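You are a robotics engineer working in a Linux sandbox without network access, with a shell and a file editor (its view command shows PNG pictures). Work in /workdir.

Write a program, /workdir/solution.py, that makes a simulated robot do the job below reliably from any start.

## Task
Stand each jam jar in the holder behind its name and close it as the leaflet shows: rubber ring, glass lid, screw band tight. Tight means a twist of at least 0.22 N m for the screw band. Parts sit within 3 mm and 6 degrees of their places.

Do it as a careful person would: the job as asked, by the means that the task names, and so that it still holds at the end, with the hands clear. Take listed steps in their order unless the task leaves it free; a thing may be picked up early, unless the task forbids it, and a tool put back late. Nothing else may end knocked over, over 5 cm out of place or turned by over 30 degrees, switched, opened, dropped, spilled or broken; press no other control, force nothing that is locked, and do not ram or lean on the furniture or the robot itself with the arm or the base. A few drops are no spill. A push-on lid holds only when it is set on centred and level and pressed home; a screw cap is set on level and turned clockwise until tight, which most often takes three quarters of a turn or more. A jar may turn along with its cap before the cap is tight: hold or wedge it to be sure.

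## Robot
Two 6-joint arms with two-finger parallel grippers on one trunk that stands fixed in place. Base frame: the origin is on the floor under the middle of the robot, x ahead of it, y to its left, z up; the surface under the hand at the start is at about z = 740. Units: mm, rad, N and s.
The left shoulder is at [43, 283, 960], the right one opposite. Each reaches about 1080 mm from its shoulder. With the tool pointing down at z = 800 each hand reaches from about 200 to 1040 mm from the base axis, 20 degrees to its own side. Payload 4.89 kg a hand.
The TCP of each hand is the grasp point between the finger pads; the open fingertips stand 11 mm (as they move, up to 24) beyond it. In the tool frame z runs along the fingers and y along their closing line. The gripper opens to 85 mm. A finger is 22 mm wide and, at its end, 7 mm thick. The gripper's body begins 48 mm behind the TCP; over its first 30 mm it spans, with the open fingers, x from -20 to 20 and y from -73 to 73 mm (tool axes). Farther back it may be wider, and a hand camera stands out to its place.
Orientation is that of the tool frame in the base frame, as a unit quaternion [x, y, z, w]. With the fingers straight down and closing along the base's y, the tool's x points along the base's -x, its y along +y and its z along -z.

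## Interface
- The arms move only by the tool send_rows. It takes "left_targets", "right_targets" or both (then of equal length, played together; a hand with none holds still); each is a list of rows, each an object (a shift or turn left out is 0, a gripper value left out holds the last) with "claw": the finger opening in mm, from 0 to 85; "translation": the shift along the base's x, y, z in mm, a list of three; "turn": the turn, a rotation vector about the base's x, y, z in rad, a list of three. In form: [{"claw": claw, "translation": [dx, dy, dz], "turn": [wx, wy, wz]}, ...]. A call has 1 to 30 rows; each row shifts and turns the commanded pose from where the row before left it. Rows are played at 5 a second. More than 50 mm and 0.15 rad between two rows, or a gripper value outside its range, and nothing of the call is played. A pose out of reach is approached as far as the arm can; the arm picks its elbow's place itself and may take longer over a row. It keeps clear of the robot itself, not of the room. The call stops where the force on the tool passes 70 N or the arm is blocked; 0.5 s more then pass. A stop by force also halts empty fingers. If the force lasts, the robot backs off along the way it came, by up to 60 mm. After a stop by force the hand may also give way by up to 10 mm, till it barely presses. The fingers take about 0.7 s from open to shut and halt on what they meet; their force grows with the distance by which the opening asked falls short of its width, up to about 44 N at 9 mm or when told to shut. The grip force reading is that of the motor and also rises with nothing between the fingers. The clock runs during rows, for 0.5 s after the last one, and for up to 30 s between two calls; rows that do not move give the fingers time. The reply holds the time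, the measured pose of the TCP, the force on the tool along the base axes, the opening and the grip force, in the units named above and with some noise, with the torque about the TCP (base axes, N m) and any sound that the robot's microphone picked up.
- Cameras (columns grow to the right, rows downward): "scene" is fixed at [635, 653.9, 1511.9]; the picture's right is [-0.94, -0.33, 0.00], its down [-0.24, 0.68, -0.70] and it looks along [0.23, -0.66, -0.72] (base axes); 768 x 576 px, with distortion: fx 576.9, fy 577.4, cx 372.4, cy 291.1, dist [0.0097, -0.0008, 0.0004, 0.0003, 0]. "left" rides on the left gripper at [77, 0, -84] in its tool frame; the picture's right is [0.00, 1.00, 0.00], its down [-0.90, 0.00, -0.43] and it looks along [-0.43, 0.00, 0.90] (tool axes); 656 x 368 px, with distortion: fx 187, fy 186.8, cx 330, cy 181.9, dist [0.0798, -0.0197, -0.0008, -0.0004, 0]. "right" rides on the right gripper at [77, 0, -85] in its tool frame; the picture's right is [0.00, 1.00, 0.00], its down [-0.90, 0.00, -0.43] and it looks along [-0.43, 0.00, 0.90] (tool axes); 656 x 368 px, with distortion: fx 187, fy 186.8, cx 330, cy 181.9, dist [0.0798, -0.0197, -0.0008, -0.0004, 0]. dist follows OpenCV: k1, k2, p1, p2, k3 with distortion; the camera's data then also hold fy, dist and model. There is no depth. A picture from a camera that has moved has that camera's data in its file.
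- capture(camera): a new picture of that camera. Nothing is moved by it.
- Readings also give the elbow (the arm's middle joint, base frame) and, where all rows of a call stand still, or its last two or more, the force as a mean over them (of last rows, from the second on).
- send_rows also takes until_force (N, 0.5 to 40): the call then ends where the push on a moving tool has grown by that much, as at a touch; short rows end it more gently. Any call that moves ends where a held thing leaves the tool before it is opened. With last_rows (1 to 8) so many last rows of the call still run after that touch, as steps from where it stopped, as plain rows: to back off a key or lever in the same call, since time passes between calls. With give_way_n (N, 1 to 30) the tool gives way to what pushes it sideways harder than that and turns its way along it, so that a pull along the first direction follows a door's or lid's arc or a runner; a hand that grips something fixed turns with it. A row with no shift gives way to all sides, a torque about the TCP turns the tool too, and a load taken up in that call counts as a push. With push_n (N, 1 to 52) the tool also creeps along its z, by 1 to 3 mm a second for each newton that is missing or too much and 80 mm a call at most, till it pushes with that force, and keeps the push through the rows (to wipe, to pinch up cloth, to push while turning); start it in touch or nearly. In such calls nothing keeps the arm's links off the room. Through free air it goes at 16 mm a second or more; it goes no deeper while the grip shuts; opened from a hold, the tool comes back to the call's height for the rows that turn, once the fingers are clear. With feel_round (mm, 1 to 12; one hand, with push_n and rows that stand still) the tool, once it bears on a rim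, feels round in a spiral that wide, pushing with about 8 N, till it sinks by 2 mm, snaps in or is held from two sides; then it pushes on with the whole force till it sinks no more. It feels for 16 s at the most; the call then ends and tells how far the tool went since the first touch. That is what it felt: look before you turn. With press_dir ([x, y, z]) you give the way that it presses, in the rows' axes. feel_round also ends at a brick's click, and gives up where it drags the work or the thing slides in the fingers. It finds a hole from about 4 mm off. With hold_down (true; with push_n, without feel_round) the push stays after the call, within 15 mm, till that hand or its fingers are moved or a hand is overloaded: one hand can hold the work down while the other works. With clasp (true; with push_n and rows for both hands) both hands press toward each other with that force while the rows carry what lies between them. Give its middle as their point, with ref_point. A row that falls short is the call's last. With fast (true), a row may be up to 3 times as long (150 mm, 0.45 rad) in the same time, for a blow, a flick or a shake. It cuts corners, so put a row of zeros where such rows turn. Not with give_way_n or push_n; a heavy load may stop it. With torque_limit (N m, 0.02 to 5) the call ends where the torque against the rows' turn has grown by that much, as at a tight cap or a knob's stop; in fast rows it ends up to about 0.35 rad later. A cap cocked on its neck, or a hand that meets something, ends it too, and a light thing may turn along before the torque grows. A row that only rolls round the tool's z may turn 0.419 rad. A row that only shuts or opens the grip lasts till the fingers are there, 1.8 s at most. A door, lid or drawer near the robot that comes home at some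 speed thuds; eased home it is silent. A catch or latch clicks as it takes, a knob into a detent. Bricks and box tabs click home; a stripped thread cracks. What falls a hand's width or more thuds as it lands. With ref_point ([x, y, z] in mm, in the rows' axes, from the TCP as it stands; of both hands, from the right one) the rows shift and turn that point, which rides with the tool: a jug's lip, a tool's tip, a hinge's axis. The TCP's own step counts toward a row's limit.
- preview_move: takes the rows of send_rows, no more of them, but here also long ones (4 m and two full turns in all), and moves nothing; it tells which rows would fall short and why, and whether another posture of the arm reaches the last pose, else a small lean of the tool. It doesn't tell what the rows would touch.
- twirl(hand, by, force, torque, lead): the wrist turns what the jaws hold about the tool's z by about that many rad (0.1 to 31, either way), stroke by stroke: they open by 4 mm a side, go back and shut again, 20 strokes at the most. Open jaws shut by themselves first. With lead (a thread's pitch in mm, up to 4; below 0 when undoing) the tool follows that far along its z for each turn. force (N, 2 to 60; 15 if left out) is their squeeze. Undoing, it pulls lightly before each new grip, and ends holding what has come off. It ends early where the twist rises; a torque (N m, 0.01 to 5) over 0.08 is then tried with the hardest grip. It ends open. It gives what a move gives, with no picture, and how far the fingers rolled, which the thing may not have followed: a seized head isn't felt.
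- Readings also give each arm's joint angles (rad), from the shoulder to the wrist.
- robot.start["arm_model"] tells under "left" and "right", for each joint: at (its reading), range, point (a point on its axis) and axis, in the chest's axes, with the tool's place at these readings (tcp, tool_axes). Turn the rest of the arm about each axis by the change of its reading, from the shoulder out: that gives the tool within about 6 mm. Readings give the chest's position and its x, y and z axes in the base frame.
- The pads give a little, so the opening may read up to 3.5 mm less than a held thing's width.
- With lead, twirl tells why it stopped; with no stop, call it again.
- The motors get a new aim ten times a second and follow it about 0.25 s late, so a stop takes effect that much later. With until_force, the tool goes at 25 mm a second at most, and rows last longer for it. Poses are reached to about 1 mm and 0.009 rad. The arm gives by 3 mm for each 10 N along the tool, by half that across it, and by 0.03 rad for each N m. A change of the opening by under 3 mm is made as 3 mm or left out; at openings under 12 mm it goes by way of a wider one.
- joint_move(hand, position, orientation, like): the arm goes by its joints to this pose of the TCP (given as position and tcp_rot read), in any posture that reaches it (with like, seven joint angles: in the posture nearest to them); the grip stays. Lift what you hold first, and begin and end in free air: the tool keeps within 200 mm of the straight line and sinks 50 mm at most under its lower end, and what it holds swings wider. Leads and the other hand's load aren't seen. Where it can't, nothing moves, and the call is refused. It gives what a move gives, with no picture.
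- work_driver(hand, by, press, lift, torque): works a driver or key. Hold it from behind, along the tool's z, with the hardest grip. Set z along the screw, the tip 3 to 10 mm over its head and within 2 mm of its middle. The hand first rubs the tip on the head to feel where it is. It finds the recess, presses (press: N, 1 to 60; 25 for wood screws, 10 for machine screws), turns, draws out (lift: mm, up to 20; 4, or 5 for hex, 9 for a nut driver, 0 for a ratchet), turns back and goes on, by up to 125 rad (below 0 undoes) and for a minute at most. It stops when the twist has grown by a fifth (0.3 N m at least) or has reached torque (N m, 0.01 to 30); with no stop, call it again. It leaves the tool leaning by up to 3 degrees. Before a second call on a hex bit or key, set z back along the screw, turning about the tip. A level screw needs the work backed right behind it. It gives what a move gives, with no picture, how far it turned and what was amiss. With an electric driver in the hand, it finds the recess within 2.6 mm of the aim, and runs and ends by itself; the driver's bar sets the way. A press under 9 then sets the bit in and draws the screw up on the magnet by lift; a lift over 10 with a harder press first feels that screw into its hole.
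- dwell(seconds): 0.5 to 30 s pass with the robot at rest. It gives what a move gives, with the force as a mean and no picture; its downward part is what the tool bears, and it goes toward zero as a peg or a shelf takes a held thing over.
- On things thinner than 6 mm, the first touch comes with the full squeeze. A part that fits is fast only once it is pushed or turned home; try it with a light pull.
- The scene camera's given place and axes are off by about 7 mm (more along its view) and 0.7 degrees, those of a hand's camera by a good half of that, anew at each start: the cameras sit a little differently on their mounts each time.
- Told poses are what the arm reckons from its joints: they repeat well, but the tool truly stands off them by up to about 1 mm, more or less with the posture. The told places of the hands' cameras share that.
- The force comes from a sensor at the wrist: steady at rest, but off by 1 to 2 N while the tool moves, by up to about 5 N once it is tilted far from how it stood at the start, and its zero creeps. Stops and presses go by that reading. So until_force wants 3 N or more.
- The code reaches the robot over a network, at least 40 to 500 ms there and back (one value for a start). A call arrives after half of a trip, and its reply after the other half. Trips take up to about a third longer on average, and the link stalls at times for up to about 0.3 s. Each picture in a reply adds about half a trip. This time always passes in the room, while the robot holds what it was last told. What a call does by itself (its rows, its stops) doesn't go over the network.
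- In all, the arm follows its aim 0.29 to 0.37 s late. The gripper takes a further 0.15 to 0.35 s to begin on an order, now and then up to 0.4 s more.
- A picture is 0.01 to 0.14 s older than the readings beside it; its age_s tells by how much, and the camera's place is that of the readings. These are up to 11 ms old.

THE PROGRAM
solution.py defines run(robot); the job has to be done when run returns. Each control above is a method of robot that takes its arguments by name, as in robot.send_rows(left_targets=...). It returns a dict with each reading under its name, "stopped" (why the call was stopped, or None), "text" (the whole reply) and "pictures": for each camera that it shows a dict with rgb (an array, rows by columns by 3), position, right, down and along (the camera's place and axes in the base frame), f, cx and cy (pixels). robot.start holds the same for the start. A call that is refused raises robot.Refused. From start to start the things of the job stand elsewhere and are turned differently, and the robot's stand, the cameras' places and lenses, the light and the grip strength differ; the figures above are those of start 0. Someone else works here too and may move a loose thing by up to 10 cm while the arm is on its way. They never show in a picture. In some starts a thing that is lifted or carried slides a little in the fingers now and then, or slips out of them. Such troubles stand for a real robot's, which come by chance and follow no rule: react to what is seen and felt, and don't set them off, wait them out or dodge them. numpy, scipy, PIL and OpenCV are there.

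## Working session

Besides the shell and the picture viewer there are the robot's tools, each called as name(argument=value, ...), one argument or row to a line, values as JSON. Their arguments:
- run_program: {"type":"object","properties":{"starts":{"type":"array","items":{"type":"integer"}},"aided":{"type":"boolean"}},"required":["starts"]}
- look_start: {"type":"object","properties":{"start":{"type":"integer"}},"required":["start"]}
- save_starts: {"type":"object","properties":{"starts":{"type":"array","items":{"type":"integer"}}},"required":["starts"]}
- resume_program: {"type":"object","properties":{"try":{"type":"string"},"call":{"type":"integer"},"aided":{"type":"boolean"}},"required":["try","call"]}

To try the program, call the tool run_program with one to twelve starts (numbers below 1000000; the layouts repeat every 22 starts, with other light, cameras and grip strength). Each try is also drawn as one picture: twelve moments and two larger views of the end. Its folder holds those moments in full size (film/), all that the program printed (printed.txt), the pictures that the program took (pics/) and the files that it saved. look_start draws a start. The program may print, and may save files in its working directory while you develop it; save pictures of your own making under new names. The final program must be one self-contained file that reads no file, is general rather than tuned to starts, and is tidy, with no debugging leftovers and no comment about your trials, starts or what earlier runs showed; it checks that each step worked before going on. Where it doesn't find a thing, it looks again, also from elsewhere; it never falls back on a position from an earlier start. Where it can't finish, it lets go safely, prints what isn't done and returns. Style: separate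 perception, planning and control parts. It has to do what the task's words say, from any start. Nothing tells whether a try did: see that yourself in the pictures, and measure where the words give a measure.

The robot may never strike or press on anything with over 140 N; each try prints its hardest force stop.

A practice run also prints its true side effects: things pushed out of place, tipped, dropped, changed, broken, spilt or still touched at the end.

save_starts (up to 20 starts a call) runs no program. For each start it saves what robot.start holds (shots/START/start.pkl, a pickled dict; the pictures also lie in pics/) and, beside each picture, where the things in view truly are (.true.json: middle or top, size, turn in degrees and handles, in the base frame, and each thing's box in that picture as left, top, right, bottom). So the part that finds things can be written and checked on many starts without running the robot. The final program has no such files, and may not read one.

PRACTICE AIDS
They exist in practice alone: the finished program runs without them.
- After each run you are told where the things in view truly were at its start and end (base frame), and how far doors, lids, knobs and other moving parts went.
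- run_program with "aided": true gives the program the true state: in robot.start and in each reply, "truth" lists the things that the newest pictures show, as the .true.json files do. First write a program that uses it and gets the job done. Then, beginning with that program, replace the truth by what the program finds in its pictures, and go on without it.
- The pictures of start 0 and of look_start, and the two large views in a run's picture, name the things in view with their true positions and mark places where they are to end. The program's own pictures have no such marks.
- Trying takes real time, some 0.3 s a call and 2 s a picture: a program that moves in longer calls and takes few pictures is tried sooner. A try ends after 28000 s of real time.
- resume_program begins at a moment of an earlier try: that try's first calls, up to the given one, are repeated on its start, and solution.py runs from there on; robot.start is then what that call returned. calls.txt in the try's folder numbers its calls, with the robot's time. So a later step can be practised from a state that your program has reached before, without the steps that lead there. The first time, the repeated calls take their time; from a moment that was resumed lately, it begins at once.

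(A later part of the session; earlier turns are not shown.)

```bash
cd /workdir; cat src/20_holder.py src/30_parts.py
```

```text
@dataclass
class Holder:
    """Pose of the holder: its x axis runs from the front row of pockets to the back row."""
    x: float
    y: float
    yaw: float

    def point(self, ahead, left, height=HOLDER_TOP):
        return turned([ahead, left, height], self.yaw) + [self.x, self.y, 0]

    def pocket(self, index, height=HOLDER_TOP):
        return self.point(*POCKETS[index], height)


def holder_outline(filled=()):
    """Name labels and the rims of the empty pockets."""
    outline = Outline.rectangle((0, 0), HOLDER_SIZE, HOLDER_CORNER)
    for index, (ahead, left) in enumerate(POCKETS):
        outline += Outline.rectangle((ahead - LABEL_OFFSET, left), LABEL_SIZE, 2, -1)
        if index not in filled:
            outline += Outline.rectangle((ahead, left), (POCKET_WIDTH, POCKET_WIDTH), 2, -1)
    return outline


def holder_shape(view, holder, filled):
    """The holder's outline, less what its jars hide, as a function of (x, y, 100 * yaw[, rise])."""
    outline = holder_outline(filled)
    placed = outline.at([holder.x, holder.y, HOLDER_TOP], holder.yaw).points
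    clear = np.ones(len(placed), bool)
    for index in filled:
        for height in np.linspace(HOLDER_TOP, BAND_TOP + 4, 6):
            part = (height - HOLDER_TOP) / (view.origin[2] - HOLDER_TOP)
            ray = turned(placed + part * (view.origin - placed) - holder.pocket(index), -holder.yaw)
            clear &= np.abs(ray[:, :2]).max(1) > JAR_WIDTH / 2 + 3
    outline = outline.only(clear)
    return lambda pose: outline.at([pose[0], pose[1], HOLDER_TOP + sum(pose[3:])], pose[2] / 100)


def refine_holder(view, holder, filled, rough=False):
    """A rough fit also frees the height, which takes up most of a camera's mount error."""
    start = [holder.x, holder.y, 100 * holder.yaw] + [0.0] * rough
    pose, share = fit(view, holder_shape(view, holder, filled), start,
                      (5, 4, 2, 1.5) if rough else (3, 2, 1.5))
    return Holder(pose[0], pose[1], pose[2] / 100), share


def find_holder(view, filled=()):
    """The holder anywhere in the picture, or None."""
    step = 2.5
    image, points, valid = view.plan(*WORK_AREA, HOLDER_TOP, step)
    field, outline, found = edge_field(image, valid), holder_outline(filled), []
    for yaw in np.radians(np.arange(-75, 76, 3)):
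        score = match(field, outline.at([0, 0, 0], yaw), step)
        found += [(score.max(), Holder(*points.reshape(-1, 3)[score.argmax(), :2], yaw))]
    found.sort(key=lambda item: -item[0])
    holder, share = max((refine_holder(view, guess, filled, True) for _, guess in found[:3]),
                        key=lambda item: item[1])
    return holder if share > 0.5 else None


def calibrate(views, holders, filled=()):
    """The mount error of a hand camera, from pictures of the holder at several turns of the wrist.

    Returns it with the holder's pose and the worst share of matching edges among the pictures.
    """
    shapes = [holder_shape(view, holder, filled) for view, holder in zip(views, holders)]
    poses = [fit(view, shape, [h.x, h.y, 100 * h.yaw, 0], (5, 4, 2))[0]
             for view, shape, h in zip(views, shapes, holders)]
    prior, scale = views[0].mount, np.r_[np.full(3, 0.01), np.ones(3)]

    def residuals(state, traced):
        for view in views:
            view.seat(prior + state[3:] * scale)
        return [misfit(view, shape(state[:3]).points, edges)
                for view, shape, edges in zip(views, shapes, traced)]

    state = np.r_[np.mean(poses, 0)[:3], np.zeros(6)]
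    for reach in (2.5, 2, 1.5):
        traced = [trace(view, shape(pose), reach) for view, shape, pose in zip(views, shapes, poses)]
        state = least_squares(lambda s: np.concatenate(residuals(s, traced) + [0.05 * s[3:]]), state,
                              loss="soft_l1" if reach > 2 else "cauchy", f_scale=reach / 4).x
        errors = residuals(state, traced)
        poses = [state[:3]] * len(views)
    share = min(np.mean(np.abs(error[edges[2] > 0]) < 0.7) if edges[2].any() else 0.0
                for error, edges in zip(errors, traced))
    return views[0].mount, Holder(state[0], state[1], state[2] / 100), share


def find_mat(view, sign):
    """Place and turn (x, y, yaw) of the parts' mat on this side, or None."""
    step = 4.0
    image, points, valid = view.plan(*WORK_AREA, MAT_TOP, step)
    field, top = edge_field(image, valid), Outline.rectangle((0, 0), MAT_SIZE, 10, -1)
    beside = sign * points[..., 1] > 100
    score, yaw = max(((match(field, top.at([0, 0, 0], yaw), step) * beside, yaw)
                      for yaw in np.radians(np.arange(-30, 31, 2))), key=lambda item: item[0].max())
    middle = points.reshape(-1, 3)[score.argmax()]
    sight = turned(view.origin - middle, -yaw) - top.points
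    near = np.cross(sight, top.tangents)[:, 2] > 0
    outline = top.only(~near) + top.only(near).at(up(TABLE - MAT_TOP))
    pose, share = fit(view, lambda p: outline.at([p[0], p[1], MAT_TOP + p[3]], p[2] / 100),
                      [middle[0], middle[1], 100 * yaw, 0], (8, 5, 3, 2))
    return np.array([pose[0], pose[1], pose[2] / 100]) if share > 0.45 else None


@dataclass(frozen=True)
class Kind:
    """A kind of part. Heights count from its underside (a lid's: of its disc)."""
    name: str
    side: str       # the hand on whose side it is laid out
    radius: float   # of its top face
    hole: float
    height: float   # of its top face
    width: float    # between the fingers
    pinch: float    # height of the fingertips when they take it
    rests: tuple    # heights on which it may lie, the usual one first
    seat: float     # height at which it belongs in the holder


JAR = Kind("jar", "left", 21.4, 13.6, 60.0, 48.0, 27.0, (MAT_TOP, TABLE), MAT_TOP)
RING = Kind("rubber ring", "left", 21.2, 16.35, 4.0, 42.2, -5.0,
            (MAT_TOP + 8, MAT_TOP, TABLE, HOLDER_TOP), JAR.seat + 60)
LID = Kind("glass lid", "right", 21.1, 0.0, 7.5, 42.2, 1.5,
           (MAT_TOP, MAT_TOP + 6, TABLE + 6, HOLDER_TOP + 6), JAR.seat + 64)
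BAND = Kind("screw band", "right", 23.9, 14.6, 20.7, 49.5, 5.0, (MAT_TOP, TABLE, HOLDER_TOP), JAR.seat + 53)


@dataclass
class Part:
    kind: Kind
    position: np.ndarray
    share: float = 1.0
    yaw: float = 0.0


@dataclass
class Hold:
    """A part in the fingers: its underside from the TCP, and the hand's lean with which it is level."""
    kind: Kind
    offset: np.ndarray
    lean: float


def facing(eye, radius, height):
    """The near and the far arc of a circle, as seen from the eye."""
    circle = Outline.circle(radius, height)
    near = circle.points[:, :2] @ eye[:2] > radius ** 2
    return circle.only(near), circle.only(~near)


def floor_arc(eye, radius, low, high):
    """What shows of a hole's lower edge through its upper one."""
    circle = Outline.circle(radius, low)
    through = circle.points + (eye - circle.points) * (high - low) / (eye[2] - low)
    return circle.only(np.hypot(through[:, 0], through[:, 1]) < radius)


def top_face(kind):
    outline = Outline.circle(kind.radius, kind.height)
    return outline + Outline.circle(kind.hole, kind.height) if kind.hole else outline


def part_outline(kind, eye, held=False):
    """The edges that a part shows to an eye, whose place is given from the part's underside."""
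    if kind is JAR:
        return (Outline.circle(kind.radius, kind.height) + Outline.circle(kind.hole, 62.3)
                + floor_arc(eye, kind.hole, 52.4, 62.3) + facing(eye, 20.6, 48)[0])
    if not held:
        return top_face(kind)
    outline = facing(eye, kind.radius, kind.height)[1] + facing(eye, kind.width / 2, 0)[0]
    if kind.hole:
        low = 0 if kind is RING else kind.height - 8
        outline += facing(eye, kind.hole, kind.height)[0] + floor_arc(eye, kind.hole, low, kind.height)
    return outline


def ring_colour(view, position, radius, height):
    return np.median(view.colours(Outline.circle(radius, height).points + position), axis=0) + 1


def looks_like(view, kind, position):
    """Whether the colours of the top face and of its middle are those of this kind."""
    red, green, blue = face = ring_colour(view, position, 19.0, kind.height)
    core = ring_colour(view, position, 6.0, kind.height - 4)
    glare = face.min() > 215
    if kind is RING:
        return red > 1.35 * green and core[0] < 1.25 * core[1]
    if kind is BAND:
        return (glare or blue < 0.8 * green < 0.92 * red < 1.5 * green) and core.sum() < 0.75 * face.sum()
    glass = glare or (red < 1.08 * green and blue > 0.75 * green)
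    plain = np.ptp(core / face) < 0.22 * np.max(core / face) and core.sum() > 0.8 * face.sum()
    return glass and plain == (kind is LID)


def measure(view, kind, position, spread):
    """The part that lies within about spread of this position, at the same height."""
    outline = part_outline(kind, view.origin - position).at(position)
    steps = np.arange(-spread, spread + 0.1, 0.5)
    shifts = grid(steps, steps)
    start = shifts[agreement(view, outline, shifts).argmax()]
    shift, share = fit(view, lambda pose: outline.at([*pose, 0]), start[:2], (2, 1.5))
    return Part(kind, position + [*shift, 0], share)


def find_parts(view, kind, rests):
    """All parts of this kind that the picture shows on these heights, the clearest first."""
    step, found = 1.5, []
    low = np.maximum(WORK_AREA[0], view.origin[:2] - [200, 300])
    high = np.minimum(WORK_AREA[1], view.origin[:2] + [300, 300])
    for rest in rests:
        image, points, valid = view.plan(low, high, rest + kind.height, step)
        score = match(edge_field(image, valid), top_face(kind), step)
        for peak in peaks(score, points, 0.2, 15)[:10]:
            part = measure(view, kind, peak - up(kind.height), 1.5)
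            if part.share > 0.5 and looks_like(view, kind, part.position):
                found.append(part)
    found.sort(key=lambda part: -part.share - 0.15 * (part.position[2] == kind.rests[0]))
    return [part for index, part in enumerate(found)
            if all(distance(part.position, other.position) > 30 for other in found[:index])]


def jar_body(eye):
    """The level edges on the faces that a square jar turns to the eye, and its upright outer edges."""
    lines = []
    for quarter in range(4):
        yaw = quarter * math.pi / 2
        ahead, beside = turned(eye, -yaw)[:2]
        if ahead > 34:
            lines += [Outline.line((24, -16, z), (24, 16, z)).at([0, 0, 0], yaw) for z in (3.5, 9, 20, 39.5)]
        else:
            lines.append(Outline.line((23, -16, 44), (23, 16, 44)).at([0, 0, 0], yaw))
    return sum(lines[1:], lines[0])


def jar_yaw(view, position):
    """The turn of a standing jar, up to quarter turns."""
    yaws = np.radians(np.arange(-45, 45, 2.0))
    scores = [agreement(view, jar_body(turned(view.origin - position, -yaw)).at(position, yaw),
                        grid((-0.7, 0, 0.7))).max() for yaw in yaws]
    return float(yaws[np.argmax(scores)])
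```

```bash
cd /workdir; cat src/40_held.py src/50_plan.py
```

```text
def measure_closely(view, part):
    """A part's place and what it rests on, from a picture taken just above it; None if it has gone."""
    kind, options = part.kind, []
    for rest in kind.rests:
        sight = part.position + up(kind.height) - view.origin
        guess = part.position + sight * (rest - part.position[2]) / sight[2]
        options.append(measure(view, kind, guess, 6))
    best = max(options, key=lambda option: option.share)
    outline = part_outline(kind, view.origin - best.position)
    free, _ = fit(view, outline.at, best.position, (2, 1.5))
    part = min(options, key=lambda option: abs(option.position[2] - free[2])
               - 2 * (option.position[2] == kind.rests[0]))
    if part.share < 0.5 or not looks_like(view, kind, part.position):
        return None
    if kind is JAR:
        part.yaw = jar_yaw(view, part.position)
    return part


def measure_hold(view, hold):
    """How the part sits in the fingers now, or None if the picture does not show it there."""
    yaw, tcp = yaw_of(view.tool.rotation), view.tool.position
    outline = part_outline(hold.kind, turned(view.origin - tcp, -yaw) - hold.offset, True)

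    def shape(pose):
        return outline.pitched(math.radians(sum(pose[3:]))).at(hold.offset + pose[:3]).at(tcp, yaw)

    shifts = grid(np.arange(-9.0, 9.1), (0,), np.arange(-10.0, 3.1))
    starts = []
    for pitch in (0, -6, 6, -12, 12, -20, 20):
        score = agreement(view, shape([0, 0, 0, pitch]), turned(shifts, yaw))
        starts.append((score.max(), [*shifts[score.argmax()], pitch]))
    pose, share = max((fit(view, shape, start, (3, 2, 1.5)) for start in (np.zeros(3), starts[0][1][:3])),
                      key=lambda item: item[1] - 0.01 * np.linalg.norm(item[0]))
    tilted, tilted_share = fit(view, shape, max(starts, key=lambda item: item[0])[1], (2, 1.5))
    if abs(tilted[3]) > 3 and tilted_share > share + 0.05:
        pose, share = tilted, tilted_share
    if share < 0.5:
        return None
    pitch = math.radians(sum(pose[3:]))
    offset = Rotation.from_euler("y", -pitch).apply(hold.offset + pose[:3])
    return Hold(hold.kind, offset, hold.lean + pitch)


def tint(colours):
    red, green, blue = np.median(np.reshape(colours, (-1, 3)), axis=0) + 4
    return np.log([red / green, blue / green])


def read_names(view, holder):
    """The flavour that each pocket's label stands for, by the labels' colours."""
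    patch = grid((-7, -6, 6, 7), np.arange(-28.0, 29.0))
    tints = [tint(view.colours(turned(patch, holder.yaw) + holder.point(ahead - LABEL_OFFSET, left)))
             for ahead, left in POCKETS]
    cost = [[np.sum((seen - known) ** 2) for known in FLAVOURS.values()] for seen in tints]
    return [list(FLAVOURS)[index] for index in linear_sum_assignment(cost)[1]]


def read_jar(view, hold):
    """The flavour of the jar in the fingers, and whether its label faces the camera."""
    def front(heights):
        points = grid((-JAR_WIDTH / 2,), np.arange(-13.0, 13.5), heights) + hold.offset
        return view.colours(turned(points, yaw_of(view.tool.rotation)) + view.tool.position)

    jam, label = front(np.arange(42.0, 46.5)), front(np.arange(23.0, 37.0))
    flavour = min(FLAVOURS, key=lambda name: np.linalg.norm(tint(jam) - FLAVOURS[name]))
    return flavour, bool(np.percentile(label[:, 2], 70) > 1.7 * np.median(jam[:, 2]) + 10)


def find_mouth(view, position):
    """The jar whose open mouth is near this position, whether or not it has its ring."""
    outline = Outline.circle(JAR.hole, 62.3) + floor_arc(view.origin - position, JAR.hole, 52.4, 62.3)
    shifts = grid(np.arange(-3, 3.1, 0.5), np.arange(-3, 3.1, 0.5))
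    start = shifts[agreement(view, outline.at(position), shifts).argmax()]
    shift, share = fit(view, lambda pose: outline.at(position + [*pose, 0]), start[:2], (2, 1.5))
    return Part(JAR, position + [*shift, 0], share)


# ================================================================== planning

def hand_rotation(yaw=0.0, lean=0.0):
    """Fingers down and closing along y, leaned outwards about that line, then turned by yaw."""
    return Rotation.from_euler("ZY", [yaw, math.pi - lean])


def yaw_of(rotation):
    closing = rotation.apply([0, 1, 0])
    return math.atan2(-closing[0], closing[1])


def straight_rows(shift, start, end, step):
    """Rows for a straight move that starts and ends softly and never winds the wrist past its back."""
    yaws = yaw_of(start), yaw_of(end)
    first, last = (Rotation.from_euler("z", -yaw) * r for yaw, r in zip(yaws, (start, end)))
    tilt, sweep = (last * first.inv()).as_rotvec(), yaws[1] - yaws[0]
    count = math.ceil(max(np.linalg.norm(shift) / step, (np.linalg.norm(tilt) + abs(sweep)) / 0.14, 1))
    marks = np.r_[0, (np.arange(count) + 0.5) / count, 1] if count > 1 else np.array([0.0, 1.0])
    poses = [Rotation.from_euler("z", yaws[0] + mark * sweep) * Rotation.from_rotvec(mark * tilt) * first
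             for mark in marks]
    return [{"translation": (shift * part).tolist(), "turn": (after * before.inv()).as_rotvec().tolist()}
            for part, before, after in zip(np.diff(marks), poses, poses[1:])]


def in_reach(side, position, rotation):
    """Whether the arm gets there with its elbow still a little bent."""
    sign = SIDES[side]
    z = rotation.apply([0, 0, 1])
    wrist = np.asarray(position) - HAND_LENGTH * z - [SHOULDER[0], sign * SHOULDER[1], SHOULDER[2]]
    swing = math.atan2(wrist[1], wrist[0]) + sign * math.asin(ARM_OFFSET / math.hypot(*wrist[:2]))
    across = np.array([-math.sin(swing), math.cos(swing), 0])
    link = np.cross(z, across)
    span = wrist - WRIST_LINK * link / np.linalg.norm(link)
    return np.linalg.norm(span - across * (span @ across)) < ARM_SPAN


def least_lean(side, positions, yaw=0.0, most=40):
    """The smallest lean with which all these positions are in reach, or None."""
    for degrees in range(most + 1):
        rotation = hand_rotation(yaw, math.radians(degrees))
        if all(in_reach(side, position, rotation) for position in positions):
            return math.radians(degrees)
    return None


def tip_drop(opening, lean=0.0):
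    """How far the lowest corner of a finger lies below the TCP."""
    return fingertip(opening) * math.cos(lean) + FINGER_WIDTH / 2 * abs(math.sin(lean))


def reachable(side, position, rotation):
    """This position, or the nearest one towards the shoulder that the arm reaches."""
    position = np.array(position, float)
    inwards = np.array([SHOULDER[0], SIDES[side] * SHOULDER[1], position[2]]) - position
    while not in_reach(side, position, rotation):
        position += 0.005 * inwards
    return position


def box_distance(points, size, corner=0.0):
    """Distance of points from a rounded rectangle about the origin, below 0 inside it."""
    beyond = np.abs(np.asarray(points)[..., :2]) - (np.array(size) / 2 - corner)
    return np.linalg.norm(np.maximum(beyond, 0), axis=-1) + np.minimum(beyond.max(-1), 0) - corner


@dataclass
class Grasp:
    position: np.ndarray
    yaw: float
    lean: float
    opening: float
    merit: float


def plan_grasps(side, part, neighbours):
    """The ways to take a part, best first: within reach, upright, with room for the fingers."""
    kind, grasps = part.kind, []
    yaws = part.yaw + np.radians([0, 90, -90] if kind is JAR else range(-90, 91, 15))
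    tips = part.position[2] + (kind.pinch if part.position[2] == kind.rests[0] else max(kind.pinch, 0.8))
    for yaw, opening in itertools.product(yaws[np.abs(yaws) < STROKE + 0.3], kind.width + np.array([14, 8])):
        tcp = np.r_[part.position[:2], tips + fingertip(kind.width)]
        lean = least_lean(side, [tcp, tcp + up(CLEAR - min(tips, part.position[2]))], yaw, 25)
        if lean is None:
            continue
        room = min([box_distance(turned(other.position - part.position, -yaw), (FINGER_WIDTH, opening + 22))
                    - 0.55 * other.kind.width for other in neighbours], default=99)
        tcp = np.r_[part.position[:2], tips + tip_drop(kind.width, lean)]
        tcp -= turned([(tcp[2] - part.position[2] - kind.height * 0.6) * math.tan(lean), 0, 0], yaw)
        merit = min(room, 8) + 0.3 * (opening - kind.width) - 20 * lean - abs(yaw)
        grasps.append(Grasp(tcp, yaw, lean, opening, merit))
    return sorted(grasps, key=lambda grasp: -grasp.merit)


def slide_clearance(start, end, mats):
    """The least gap between the holder and the mats on a straight slide between poses (x, y, yaw)."""
    corners = grid((-0.5, 0.5), (-0.5, 0.5))
    rounded = corners * [HOLDER_SIZE[0] - 2 * HOLDER_CORNER, HOLDER_SIZE[1] - 2 * HOLDER_CORNER, 0]
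    gap = 99.0
    for (x, y, yaw), (mat_x, mat_y, mat_yaw) in itertools.product(np.linspace(start, end, 16), mats):
        apart = np.array([x - mat_x, y - mat_y, 0])
        own = box_distance(turned(turned(rounded, yaw) + apart, -mat_yaw), MAT_SIZE, 8) - HOLDER_CORNER
        other = box_distance(turned(turned(corners * [*MAT_SIZE, 0], mat_yaw) - apart, -yaw),
                             HOLDER_SIZE, HOLDER_CORNER) + 3
        gap = min(gap, own.min(), other.min())
    return gap


def plan_draw(holder, mats):
    """Two poses by which the holder comes to the work place: a small step aside, then straight."""
    def merit(path):
        aside, end = path
        return min(slide_clearance(aside, end, mats), 9) - 0.04 * abs(end[1]) - 0.1 * abs(aside[1] - holder.y)

    return max(((np.array([holder.x, holder.y + step, holder.yaw]), np.array([WORK_X, y, holder.yaw]))
                for step in range(-12, 13, 3) for y in range(-60, 61, 15)), key=merit)


def plan_return(holder, home, mats):
    """The next push towards home: its direction against the holder's axis, and the pose it ends in."""
    here = np.array([holder.x, holder.y, holder.yaw])

    def push_from(start):
        options = []
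        for short, step in itertools.product((0, 10, 20), range(-16, 17, 4)):
            end = np.array([home.x - short, home.y + step, holder.yaw + np.clip(home.yaw - holder.yaw, -0.5, 0.5)])
            heading = math.atan2(end[1] - start[1], max(end[0] - start[0], 1))
            slant = max(abs(heading - start[2]), abs(heading - end[2]))
            options.append((min(slide_clearance(start, end, mats), 8) - 0.15 * math.hypot(short, step)
                            - 100 * max(slant - 0.25, 0), end))
        return max(options, key=lambda option: option[0])

    merit, end = push_from(here)
    if merit < 0:
        starts = [here + [0, step, 0] for step in range(-180, 181, 15) if step]
        starts = [start for start in starts if slide_clearance(here, start, mats) > 2]
        merits = [push_from(start)[0] - 0.01 * distance(start, here) for start in starts]
        if starts and max(merits) > merit + 3:
            start = starts[int(np.argmax(merits))]
            return math.copysign(math.pi / 2, start[1] - here[1]), start
    return 0.0, end
```

```bash
cd /workdir; cat src/60_arm.py
```

```text
# =================================================================== control

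class Setback(Exception):
    """A step did not work out; it may be tried again."""


class Arm:
    """One arm with its gripper and camera, moved by absolute poses."""

    def __init__(self, robot, side):
        self.robot, self.side, self.sign = robot, side, SIDES[side]
        self.mount = self.hold = None
        self.read(robot.start)
        self.resync()

    def read(self, reply):
        self.position = np.array(reply[self.side + "_position"], float)
        self.rotation = Rotation.from_quat(reply[self.side + "_tcp_rot"])
        self.opening = reply[self.side + "_grip_width"]
        self.squeeze = reply[self.side + "_finger_force"]

    def resync(self):
        self.aim, self.aim_rotation = self.position, self.rotation

    @property
    def yaw(self):
        return yaw_of(self.aim_rotation)

    @property
    def underside(self):
        """Where the held part is."""
        return self.position + turned(self.hold.offset, self.yaw)

    @property
    def overhang(self):
        """How far fingers and held part reach below the TCP."""
        return max(fingertip(self.opening) + 3, -self.hold.offset[2] if self.hold else 0)

    def play(self, rows, **options):
        """Send rows; returns why they were stopped, or None."""
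        for first in range(0, len(rows), 30):
            try:
                reply = self.robot.send_rows(**{self.side + "_targets": rows[first:first + 30]}, **options)
            except self.robot.Refused as refusal:
                raise Setback(f"a move was refused ({refusal})") from None
            self.read(reply)
            if reply["stopped"]:
                break
        return reply["stopped"]

    def travel(self, position=None, rotation=None, opening=None, step=45.0, **options):
        """Go in a straight line, starting and ending softly; returns why it was stopped, or None."""
        position = self.aim if position is None else np.array(position, float)
        rotation = self.aim_rotation if rotation is None else rotation
        rows = straight_rows(position - self.aim, self.aim_rotation, rotation, step)
        if opening is not None:
            rows[0]["claw"] = float(opening)
        stopped = self.play(rows + [{"translation": [0, 0, 0]}], **options)
        miss = (self.rotation * rotation.inv()).as_rotvec()
        if stopped or np.linalg.norm(self.position - position) > 3 or np.linalg.norm(miss) > 0.03:
            self.resync()
        else:
            self.aim = position + 0.3 * (self.position - position)
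            self.aim_rotation = Rotation.from_rotvec(0.5 * miss) * rotation
        return stopped

    def move(self, position=None, rotation=None, opening=None, step=45.0):
        """A move through free air, which has to arrive."""
        goal = self.aim if position is None else position
        stopped = self.travel(position, rotation, opening, step)
        if stopped and self.hold and self.still_holds():
            stopped = self.travel(goal, rotation, opening, step)
        if stopped or np.linalg.norm(self.position - goal) > 6:
            raise Setback(f"the {self.side} hand did not arrive ({stopped or 'out of reach'})")

    def rise(self):
        """Go straight up until all is clear below."""
        if self.position[2] < CLEAR + self.overhang - 5:
            self.move(np.r_[self.aim[:2], CLEAR + self.overhang], step=25.0)

    def go(self, position, rotation, opening=None):
        """Reach a pose over everything that stands on the table."""
        step = 30.0 if self.hold else 45.0
        self.rise()
        if position[2] < CLEAR + self.overhang - 12:
            self.move(np.r_[position[:2], CLEAR + self.overhang], rotation, opening, step)
            step = 20.0
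        self.move(position, rotation, opening, step)

    def park(self):
        place = [560.0, self.sign * 400.0, 950.0]
        if distance(self.position, place) > 20:
            self.go(place, hand_rotation())

    def settle(self, position, rotation, tolerance=0.3, tries=8):
        """Repeat a short move until the hand's reading is sideways within the tolerance."""
        for attempt in range(tries):
            self.move(position + up(0.5 * (attempt % 2)), rotation, step=12.0)
            askew = (self.rotation * rotation.inv()).magnitude()
            if distance(self.position, position) < tolerance * (1 + attempt / tries) and askew < 0.008:
                return

    def feel(self, position, force=5.0, step=5.0):
        """Move until something is touched; tells whether it was."""
        return bool(self.travel(position, step=step, until_force=force))

    def press(self, force, seconds=1.0, **options):
        """Creep straight down, pushing with this force at most."""
        self.play([{"translation": [0, 0, 0]}] * round(5 * seconds), push_n=force, press_dir=[0, 0, -1],
                  **options)
        self.resync()

    def sink(self, force, floor):
        """Creep down until the hand rests on something, or the TCP has passed the floor's height."""
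        for _ in range(10):
            before = self.position[2]
            self.press(force, 1.2)
            if before - self.position[2] < 0.5 or self.position[2] < floor:
                return

    def screw(self, angle, push, twist):
        """Turn the held part about its axis, pushing down; tells whether the twist stopped it."""
        count = math.ceil(abs(angle) / 0.135)
        rows = [{"turn": [0, 0, angle / count]}] * count
        stopped = self.play(rows, push_n=push, press_dir=[0, 0, -1], torque_limit=twist,
                            ref_point=turned(self.hold.offset, self.yaw).tolist())
        self.resync()
        return bool(stopped)

    def grip(self, opening):
        self.play([{"claw": float(opening)}] * 2)

    def pinch_lightly(self, width):
        """Shut the fingers until they just touch, so that rubber keeps its shape."""
        aim = width - 0.6
        for _ in range(10):
            self.grip(aim)
            if 0.45 <= self.squeeze <= 1.6:
                return
            aim += -0.25 if self.squeeze < 0.45 else 0.25
            self.grip(width + 5)
        raise Setback("the fingers found no light grip")

    def release(self, width):
        self.hold = None
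        self.grip(width + 11)

    def look(self):
        picture = self.robot.capture(camera=self.side)["pictures"][self.side]
        return View(picture, Tool(self.position, self.rotation, self.opening), self.mount)

    def still_holds(self, view=None):
        """Whether the part is still in the fingers; notes how it sits there now."""
        kind = self.hold.kind
        if self.opening < kind.width - 4:
            return False
        seen = measure_hold(view or self.look(), self.hold)
        self.hold = seen or self.hold
        return seen is not None or kind is not RING

    def check_hold(self, view=None):
        if not self.still_holds(view):
            raise Setback(f"a {self.hold.kind.name} slipped out of the fingers")

    def hover(self, underside, yaw):
        """Bring the held part level to this place, from above."""
        position, rotation = underside - turned(self.hold.offset, yaw), hand_rotation(yaw, self.hold.lean)
        self.move(np.r_[position[:2], max(self.aim[2], position[2])], rotation, step=30.0)
        self.settle(position, rotation)
```

```bash
cd /workdir; cat src/70_job.py
```

```text
class Holding:
    """The holder: where it is, and how it is brought to the work place and back."""

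    def __init__(self, arms):
        self.arms = arms
        self.holder = self.home = self.names = None
        self.mats = []
        self.stacks = [[] for _ in POCKETS]

    @property
    def filled(self):
        return [index for index, stack in enumerate(self.stacks) if stack]

    def use(self, side):
        """This arm, once the other one is out of its way."""
        for arm in self.arms.values():
            if arm.side != side:
                arm.park()
        return self.arms[side]

    def locate(self, arm):
        """Look for the holder from above, first where it was last seen."""
        stations = [(800, 40), (700, 0), (700, 150), (800, 170), (660, -120)]
        stations = [(x, y * arm.sign) for x, y in stations]
        if self.holder:
            stations.insert(0, (self.holder.x + 45, self.holder.y))
        rotation = hand_rotation(0, arm.hold.lean if arm.hold else 0)
        for x, y in stations:
            arm.go(reachable(arm.side, [x, y, 935], rotation), rotation, None if arm.hold else FULLY_OPEN)
            view = arm.look()
            holder = find_holder(view, self.filled)
            if holder:
                self.holder = holder if arm.mount is None else refine_holder(view, holder, self.filled)[0]
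                self.home = self.home or self.holder
                return view
        raise Setback("the holder was not found")

    def survey_mats(self):
        """Look down into the gap on either side of the holder's place."""
        self.mats = []
        for side in ("left", "right"):
            arm = self.use(side)
            arm.go(reachable(side, [880, self.home.y + arm.sign * 170, 950], hand_rotation()),
                   hand_rotation(), FULLY_OPEN)
            mat = find_mat(arm.look(), arm.sign)
            if mat is not None:
                self.mats.append(mat)

    def draw(self):
        """Draw the holder to the work place by the wall between its front pockets."""
        self.locate(self.use("left"))
        for _ in range(2):
            if abs(self.holder.x - WORK_X) < 30 and abs(self.holder.y) < 80:
                return
            if not self.mats:
                self.survey_mats()
            arm = self.use("left" if self.holder.y > 30 else "right")
            self.locate(arm)
            wall = self.holder.point(-31, 0, MAT_TOP + 2)
            lean = least_lean(arm.side, [wall + up(25), wall + up(100)], self.holder.yaw)
            if lean is None:
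                raise Setback("the holder is out of reach")
            rotation = hand_rotation(self.holder.yaw, lean)
            grasp = wall + up(tip_drop(32, lean)) - turned([20 * math.sin(lean), 0, 0], self.holder.yaw)
            arm.go(grasp + up(35), rotation, 58)
            if arm.feel(grasp, 10) and arm.position[2] > grasp[2] + 5:
                raise Setback("the fingers missed the holder's pockets")
            arm.grip(0)
            if arm.opening > 25:
                for x, y, _ in plan_draw(self.holder, self.mats):
                    if arm.feel(grasp + [x - self.holder.x, y - self.holder.y, 0], 35, 10):
                        break
                self.holder = Holder(*(arm.position - grasp)[:2] + [self.holder.x, self.holder.y], self.holder.yaw)
            arm.grip(58)
            self.locate(arm)
        raise Setback("the holder did not come to the work place")

    def calibrate(self, side):
        """Find how this hand's camera sits on its mount, and read the holder's names."""
        arm, views = self.use(side), []
        self.locate(arm)
        for degrees, aside, height in ((0, 50, 850), (0, -50, 850), (0, 0, 905), (75, 0, 850), (130, 0, 850),
                                       (-80, 0, 850)):
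            rotation = hand_rotation(self.holder.yaw + arm.sign * math.radians(degrees))
            station = self.holder.point(0, 0, height) + turned([50, aside, 0], yaw_of(rotation))
            arm.move(reachable(side, station, rotation), rotation, FULLY_OPEN)
            views.append(arm.look())
        mount, holder, share = calibrate(views, [refine_holder(view, self.holder, (), True)[0] for view in views])
        if share < 0.6:
            raise Setback(f"the {side} camera's pictures of the holder do not agree")
        arm.mount, self.holder, self.names = mount, holder, read_names(views[2], holder)

    def push(self, arm, face, end):
        """Push the holder with the open fingertips to a pose (x, y, yaw), along its axis turned by face."""
        def hand(pose, gap):
            back = (HOLDER_SIZE[1 if face else 0] + FINGER_WIDTH) / 2 + gap
            middle = np.r_[pose[:2], MAT_TOP + 3 + fingertip(FULLY_OPEN)]
            return middle - turned([back, 0, 0], pose[2] + face), hand_rotation(pose[2] + face)

        start = np.array([self.holder.x, self.holder.y, self.holder.yaw])
        end = start + (end - start) / math.ceil(distance(start, end) / 140)
        position, rotation = hand(start, 10)
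        arm.go(np.r_[position[:2], CLEAR + 15], rotation, FULLY_OPEN)
        if arm.feel(position, 8):
            raise Setback("the fingers met something beside the holder")
        arm.move(*hand(start, 3), step=10.0)
        if not arm.travel(*hand(end, 0), step=10.0, until_force=35):
            self.holder = Holder(*end)
        arm.move(arm.aim - turned([10, 0, 0], arm.yaw), step=10.0)

    def give_back(self):
        """Push the holder back to where it stood."""
        self.survey_mats()
        arm = self.use("left" if self.home.y > 30 else "right")
        for _ in range(6):
            self.locate(arm)
            if (distance(self.holder.point(0, 0), self.home.point(0, 0)) < 32
                    and abs(self.holder.yaw - self.home.yaw) < 0.25):
                return
            self.push(arm, *plan_return(self.holder, self.home, self.mats))
        raise Setback("the holder did not go back to its place")


class Job:
    """The steps of the leaflet."""

    def __init__(self, robot):
        self.arms = {side: Arm(robot, side) for side in SIDES}
        self.bench = Holding(self.arms)
        self.origin = None      # the grasp by which the held part was taken
        self.tried = []         # where parts of the present kind were reached for

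    # ---- taking parts

    def search(self, arm, kind):
        """The loose parts of this kind, and all else that may be in the fingers' way."""
        for x, y in ((900, 270), (760, 270), (760, 60), (880, 440), (700, -120)):
            arm.go(reachable(arm.side, [x, arm.sign * y, 950], hand_rotation()), hand_rotation(), FULLY_OPEN)
            view = arm.look()
            parts = [part for part in find_parts(view, kind, kind.rests)
                     if all(distance(part.position, self.bench.holder.pocket(index)) > 30
                            for index in self.bench.filled)]
            if parts:
                return parts, find_parts(view, BAND, BAND.rests[:1]) if kind is LID else []
        raise Setback(f"no {kind.name} was found")

    def fetch(self, arm, kind):
        """Pick up the part of this kind that is easiest to take."""
        parts, others = self.search(arm, kind)

        def grasps_for(part):
            return plan_grasps(arm.side, part, [other for other in parts + others
                                                if distance(other.position, part.position) > 20])

        def misses(part):
            return sum(distance(part.position, place) < 20 for place in self.tried)

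        part = max(parts, key=lambda part: max([grasp.merit for grasp in grasps_for(part)], default=-99)
                   + 20 * part.share - 8 * misses(part))
        earlier = misses(part)
        self.tried.append(part.position)
        arm.go(reachable(arm.side, part.position + up(kind.height + 53), hand_rotation()), hand_rotation())
        part = measure_closely(arm.look(), part)
        if part is None or not grasps_for(part):
            raise Setback(f"a {kind.name} cannot be taken where it was seen")
        grasps = grasps_for(part)
        grasp = grasps[earlier % len(grasps)]
        rotation = hand_rotation(grasp.yaw, grasp.lean)
        over = grasp.position + up(part.position[2] + kind.height + 8 - grasp.position[2] + tip_drop(kind.width))
        arm.move(over + up(10), rotation, grasp.opening)
        arm.settle(over, rotation, 0.6)
        if arm.feel(grasp.position, 7) and arm.position[2] > grasp.position[2] + 2:
            raise Setback(f"the fingers met something beside a {kind.name}")
        if kind is RING:
            arm.pinch_lightly(kind.width)
        else:
            arm.grip(kind.width - 8)
        if abs(arm.opening - kind.width) > 3:
            raise Setback(f"the fingers did not close on a {kind.name}")
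        self.origin = grasp
        arm.hold = Hold(kind, turned(part.position - arm.position, -grasp.yaw) * [1, 0, 1], grasp.lean)
        arm.move(arm.aim + up(24), step=4.0 if kind is RING else 12.0)
        arm.rise()

    def put_back(self, arm):
        """Set down what is held where it was taken from."""
        held = arm.still_holds()
        if held or arm.hold.kind is RING:
            arm.go(self.origin.position + up(15), hand_rotation(self.origin.yaw, self.origin.lean))
        if held:
            arm.feel(self.origin.position)
        arm.release(arm.hold.kind.width)

    # ---- setting parts in their places

    def look_into(self, arm, index, turn=0.0):
        """A picture from straight above a pocket and the middle of its jar, wherever the holder now is."""
        bench = self.bench
        for _ in range(3):
            rotation = hand_rotation(bench.holder.yaw + turn, arm.hold.lean if arm.hold else 0)
            station = (bench.holder.pocket(index, CLEAR + arm.overhang)
                       + turned([CAMERA_OFFSET, 0, 0], yaw_of(rotation)))
            arm.go(reachable(arm.side, station, rotation), rotation)
            view, stack = arm.look(), bench.stacks[index]
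            if arm.hold:
                arm.check_hold(view)
            expected = bench.holder.pocket(index, JAR.seat)
            if not stack:
                holder, share = refine_holder(view, bench.holder, bench.filled)
                middle = holder.pocket(index, JAR.seat)
                if share > 0.5:
                    bench.holder = holder
            elif LID in stack:
                top = measure(view, stack[-1], np.r_[expected[:2], stack[-1].seat], 3)
                middle, share = top.position, top.share
            else:
                jar = find_mouth(view, expected)
                middle, share = jar.position, jar.share
            if share > 0.5 and distance(middle, expected) < 4:
                return view, middle[:2]
            bench.locate(arm)
        raise Setback("the place for a part was not seen")

    def lower(self, arm, force, slack, search):
        """Lower the held part to its seat, feeling round for the way in if it stops short."""
        kind = arm.hold.kind
        floor = kind.seat - arm.hold.offset[2] - 4
        arm.sink(force, floor)
        if arm.underside[2] > kind.seat + slack:
            arm.press(force + 4, 2, feel_round=search)
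            arm.sink(force, floor)
        if abs(arm.underside[2] - kind.seat) > 2.4:
            raise Setback(f"a {kind.name} did not go down to its seat")

    def stand_jar(self, arm, _):
        """Stand the held jar behind its name, its label to the front."""
        view = arm.look()
        arm.check_hold(view)
        flavour, label_ahead = read_jar(view, arm.hold)
        index, turn = self.bench.names.index(flavour), 0 if label_ahead else arm.sign * math.pi / 2
        if self.bench.stacks[index]:
            raise Setback(f"a second jar looks like {flavour}")
        _, middle = self.look_into(arm, index, turn)
        arm.hover(np.r_[middle, HOLDER_TOP + 3], self.bench.holder.yaw + turn)
        self.lower(arm, 5, 2.4, 3)
        arm.release(JAR.width)
        self.bench.stacks[index].append(JAR)
        self.look_into(arm, index)

    def lay_ring(self, arm, index):
        """Lay the held ring round the jar's mouth."""
        _, middle = self.look_into(arm, index)
        tips = -fingertip(arm.opening) - arm.hold.offset[2]
        arm.hover(np.r_[middle, RING.seat + max(5, 3 - tips)], arm.yaw)
        arm.sink(3, RING.seat - 4 + fingertip(arm.opening))
        if abs(arm.position[2] - fingertip(arm.opening) - RING.seat) > 3:
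            raise Setback("the fingers did not meet the jar's rim")
        arm.release(RING.width)
        for _ in range(3):
            view, middle = self.look_into(arm, index)
            ring = measure(view, RING, np.r_[middle, RING.seat], 5)
            if ring.share < 0.5 or not looks_like(view, RING, ring.position):
                raise Setback("a ring did not stay on its jar")
            off = turned(ring.position - [*middle, RING.seat], -self.bench.holder.yaw)
            if np.linalg.norm(off) < 0.7:
                break
            self.centre_ring(arm, middle, math.atan2(off[1], off[0]))
        self.bench.stacks[index].append(RING)

    def centre_ring(self, arm, middle, direction):
        """Shut the fingers on the jar's neck, which lines up a ring that sticks out in this direction."""
        rotation = hand_rotation(self.bench.holder.yaw + wrap(direction + math.pi / 2, math.pi))
        position = np.r_[middle, RING.seat - 4 + fingertip(RING.width)]
        arm.move(np.r_[middle, arm.aim[2]], rotation, 58)
        arm.settle(position + up(14), rotation, 0.6)
        if not arm.feel(position):
            arm.grip(RING.width - 3)
            arm.release(RING.width)

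    def lay_lid(self, arm, index):
        """Set the held lid with its plug into the jar's mouth."""
        _, middle = self.look_into(arm, index)
        arm.hover(np.r_[middle, LID.seat + 8], arm.yaw)
        self.lower(arm, 4, 1.0, 2.5)
        arm.release(LID.width)
        view, middle = self.look_into(arm, index)
        if measure(view, LID, np.r_[middle, LID.seat], 2).share < 0.4:
            raise Setback("a lid did not stay on its jar")
        self.bench.stacks[index].append(LID)

    def screw_band(self, arm, index):
        """Set the held band over the lid and turn it until it is tight."""
        _, middle = self.look_into(arm, index)
        arm.hover(np.r_[middle, LID.seat + LID.height + 3], STROKE)
        floor = BAND.seat - arm.hold.offset[2]
        arm.sink(4, floor)
        if arm.underside[2] > BAND.seat + 7:
            arm.press(8, 2, feel_round=2)
            arm.sink(4, floor)
        if not BAND.seat + 2 < arm.underside[2] < BAND.seat + 13:
            raise Setback("a band did not go over its lid")
        tight = arm.screw(-2 * STROKE, 4, TWIST)
        if arm.underside[2] > BAND.seat + 6.5:
            raise Setback("a band did not take its thread")
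        for _ in range(5):
            if tight and arm.screw(-0.3, 4, TWIST):
                break
            underside, offset = arm.underside, up(-BAND.pinch - fingertip(BAND.width))
            arm.release(BAND.width)
            arm.settle(np.r_[middle, underside[2]] - offset, hand_rotation(STROKE), 0.6)
            arm.grip(BAND.width - 9)
            arm.hold = Hold(BAND, up(underside[2] - arm.position[2]), 0.0)
            tight = arm.screw(-2 * STROKE, 4, TWIST)
        depth = arm.underside[2] - BAND.seat
        arm.release(BAND.width)
        if not tight or abs(depth) > 2.5:
            raise Setback("a band did not get tight on its seat")
        self.bench.stacks[index].append(BAND)
        self.look_into(arm, index)

    # ---- the order of work

    def attempt(self, step, *arguments):
        """Do a step, trying again after a setback; tells whether it is done."""
        for _ in range(TRIES):
            try:
                step(*arguments)
                return True
            except Setback as setback:
                print(f"Setback: {setback}.")
                self.free_hands()
        return False

    def free_hands(self):
        """Set down what is held and draw back."""
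        for arm in self.arms.values():
            try:
                if arm.hold:
                    self.put_back(arm)
                elif arm.position[2] < CLEAR:
                    arm.grip(max(arm.opening, 58))
                arm.rise()
            except Setback as setback:
                print(f"Setback: {setback}.")

    def add(self, kind, place, index):
        arm = self.bench.use(kind.side)
        if not arm.hold:
            self.fetch(arm, kind)
        place(arm, index)

    def run(self):
        bench = self.bench
        steps = ((JAR, self.stand_jar), (RING, self.lay_ring), (LID, self.lay_lid), (BAND, self.screw_band))
        if self.attempt(bench.draw) and all(self.attempt(bench.calibrate, side) for side in ("right", "left")):
            for level, (kind, place) in enumerate(steps):
                self.tried = []
                for index, stack in enumerate(bench.stacks):
                    if kind is JAR or len(stack) == level:
                        self.attempt(self.add, kind, place, index)
        returned = bench.home is None or self.attempt(bench.give_back)
        for arm in self.arms.values():
            self.attempt(arm.park)
        undone = [f"{name}: no {kind.name}" for name, stack in zip(bench.names or FLAVOURS, bench.stacks)
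                  for kind, _ in steps if kind not in stack]
        undone += [] if returned else ["the holder is not back in its place"]
        print("Not done: " + "; ".join(undone) if undone else "All four jars stand closed behind their names.")


def run(robot):
    Job(robot).run()
```

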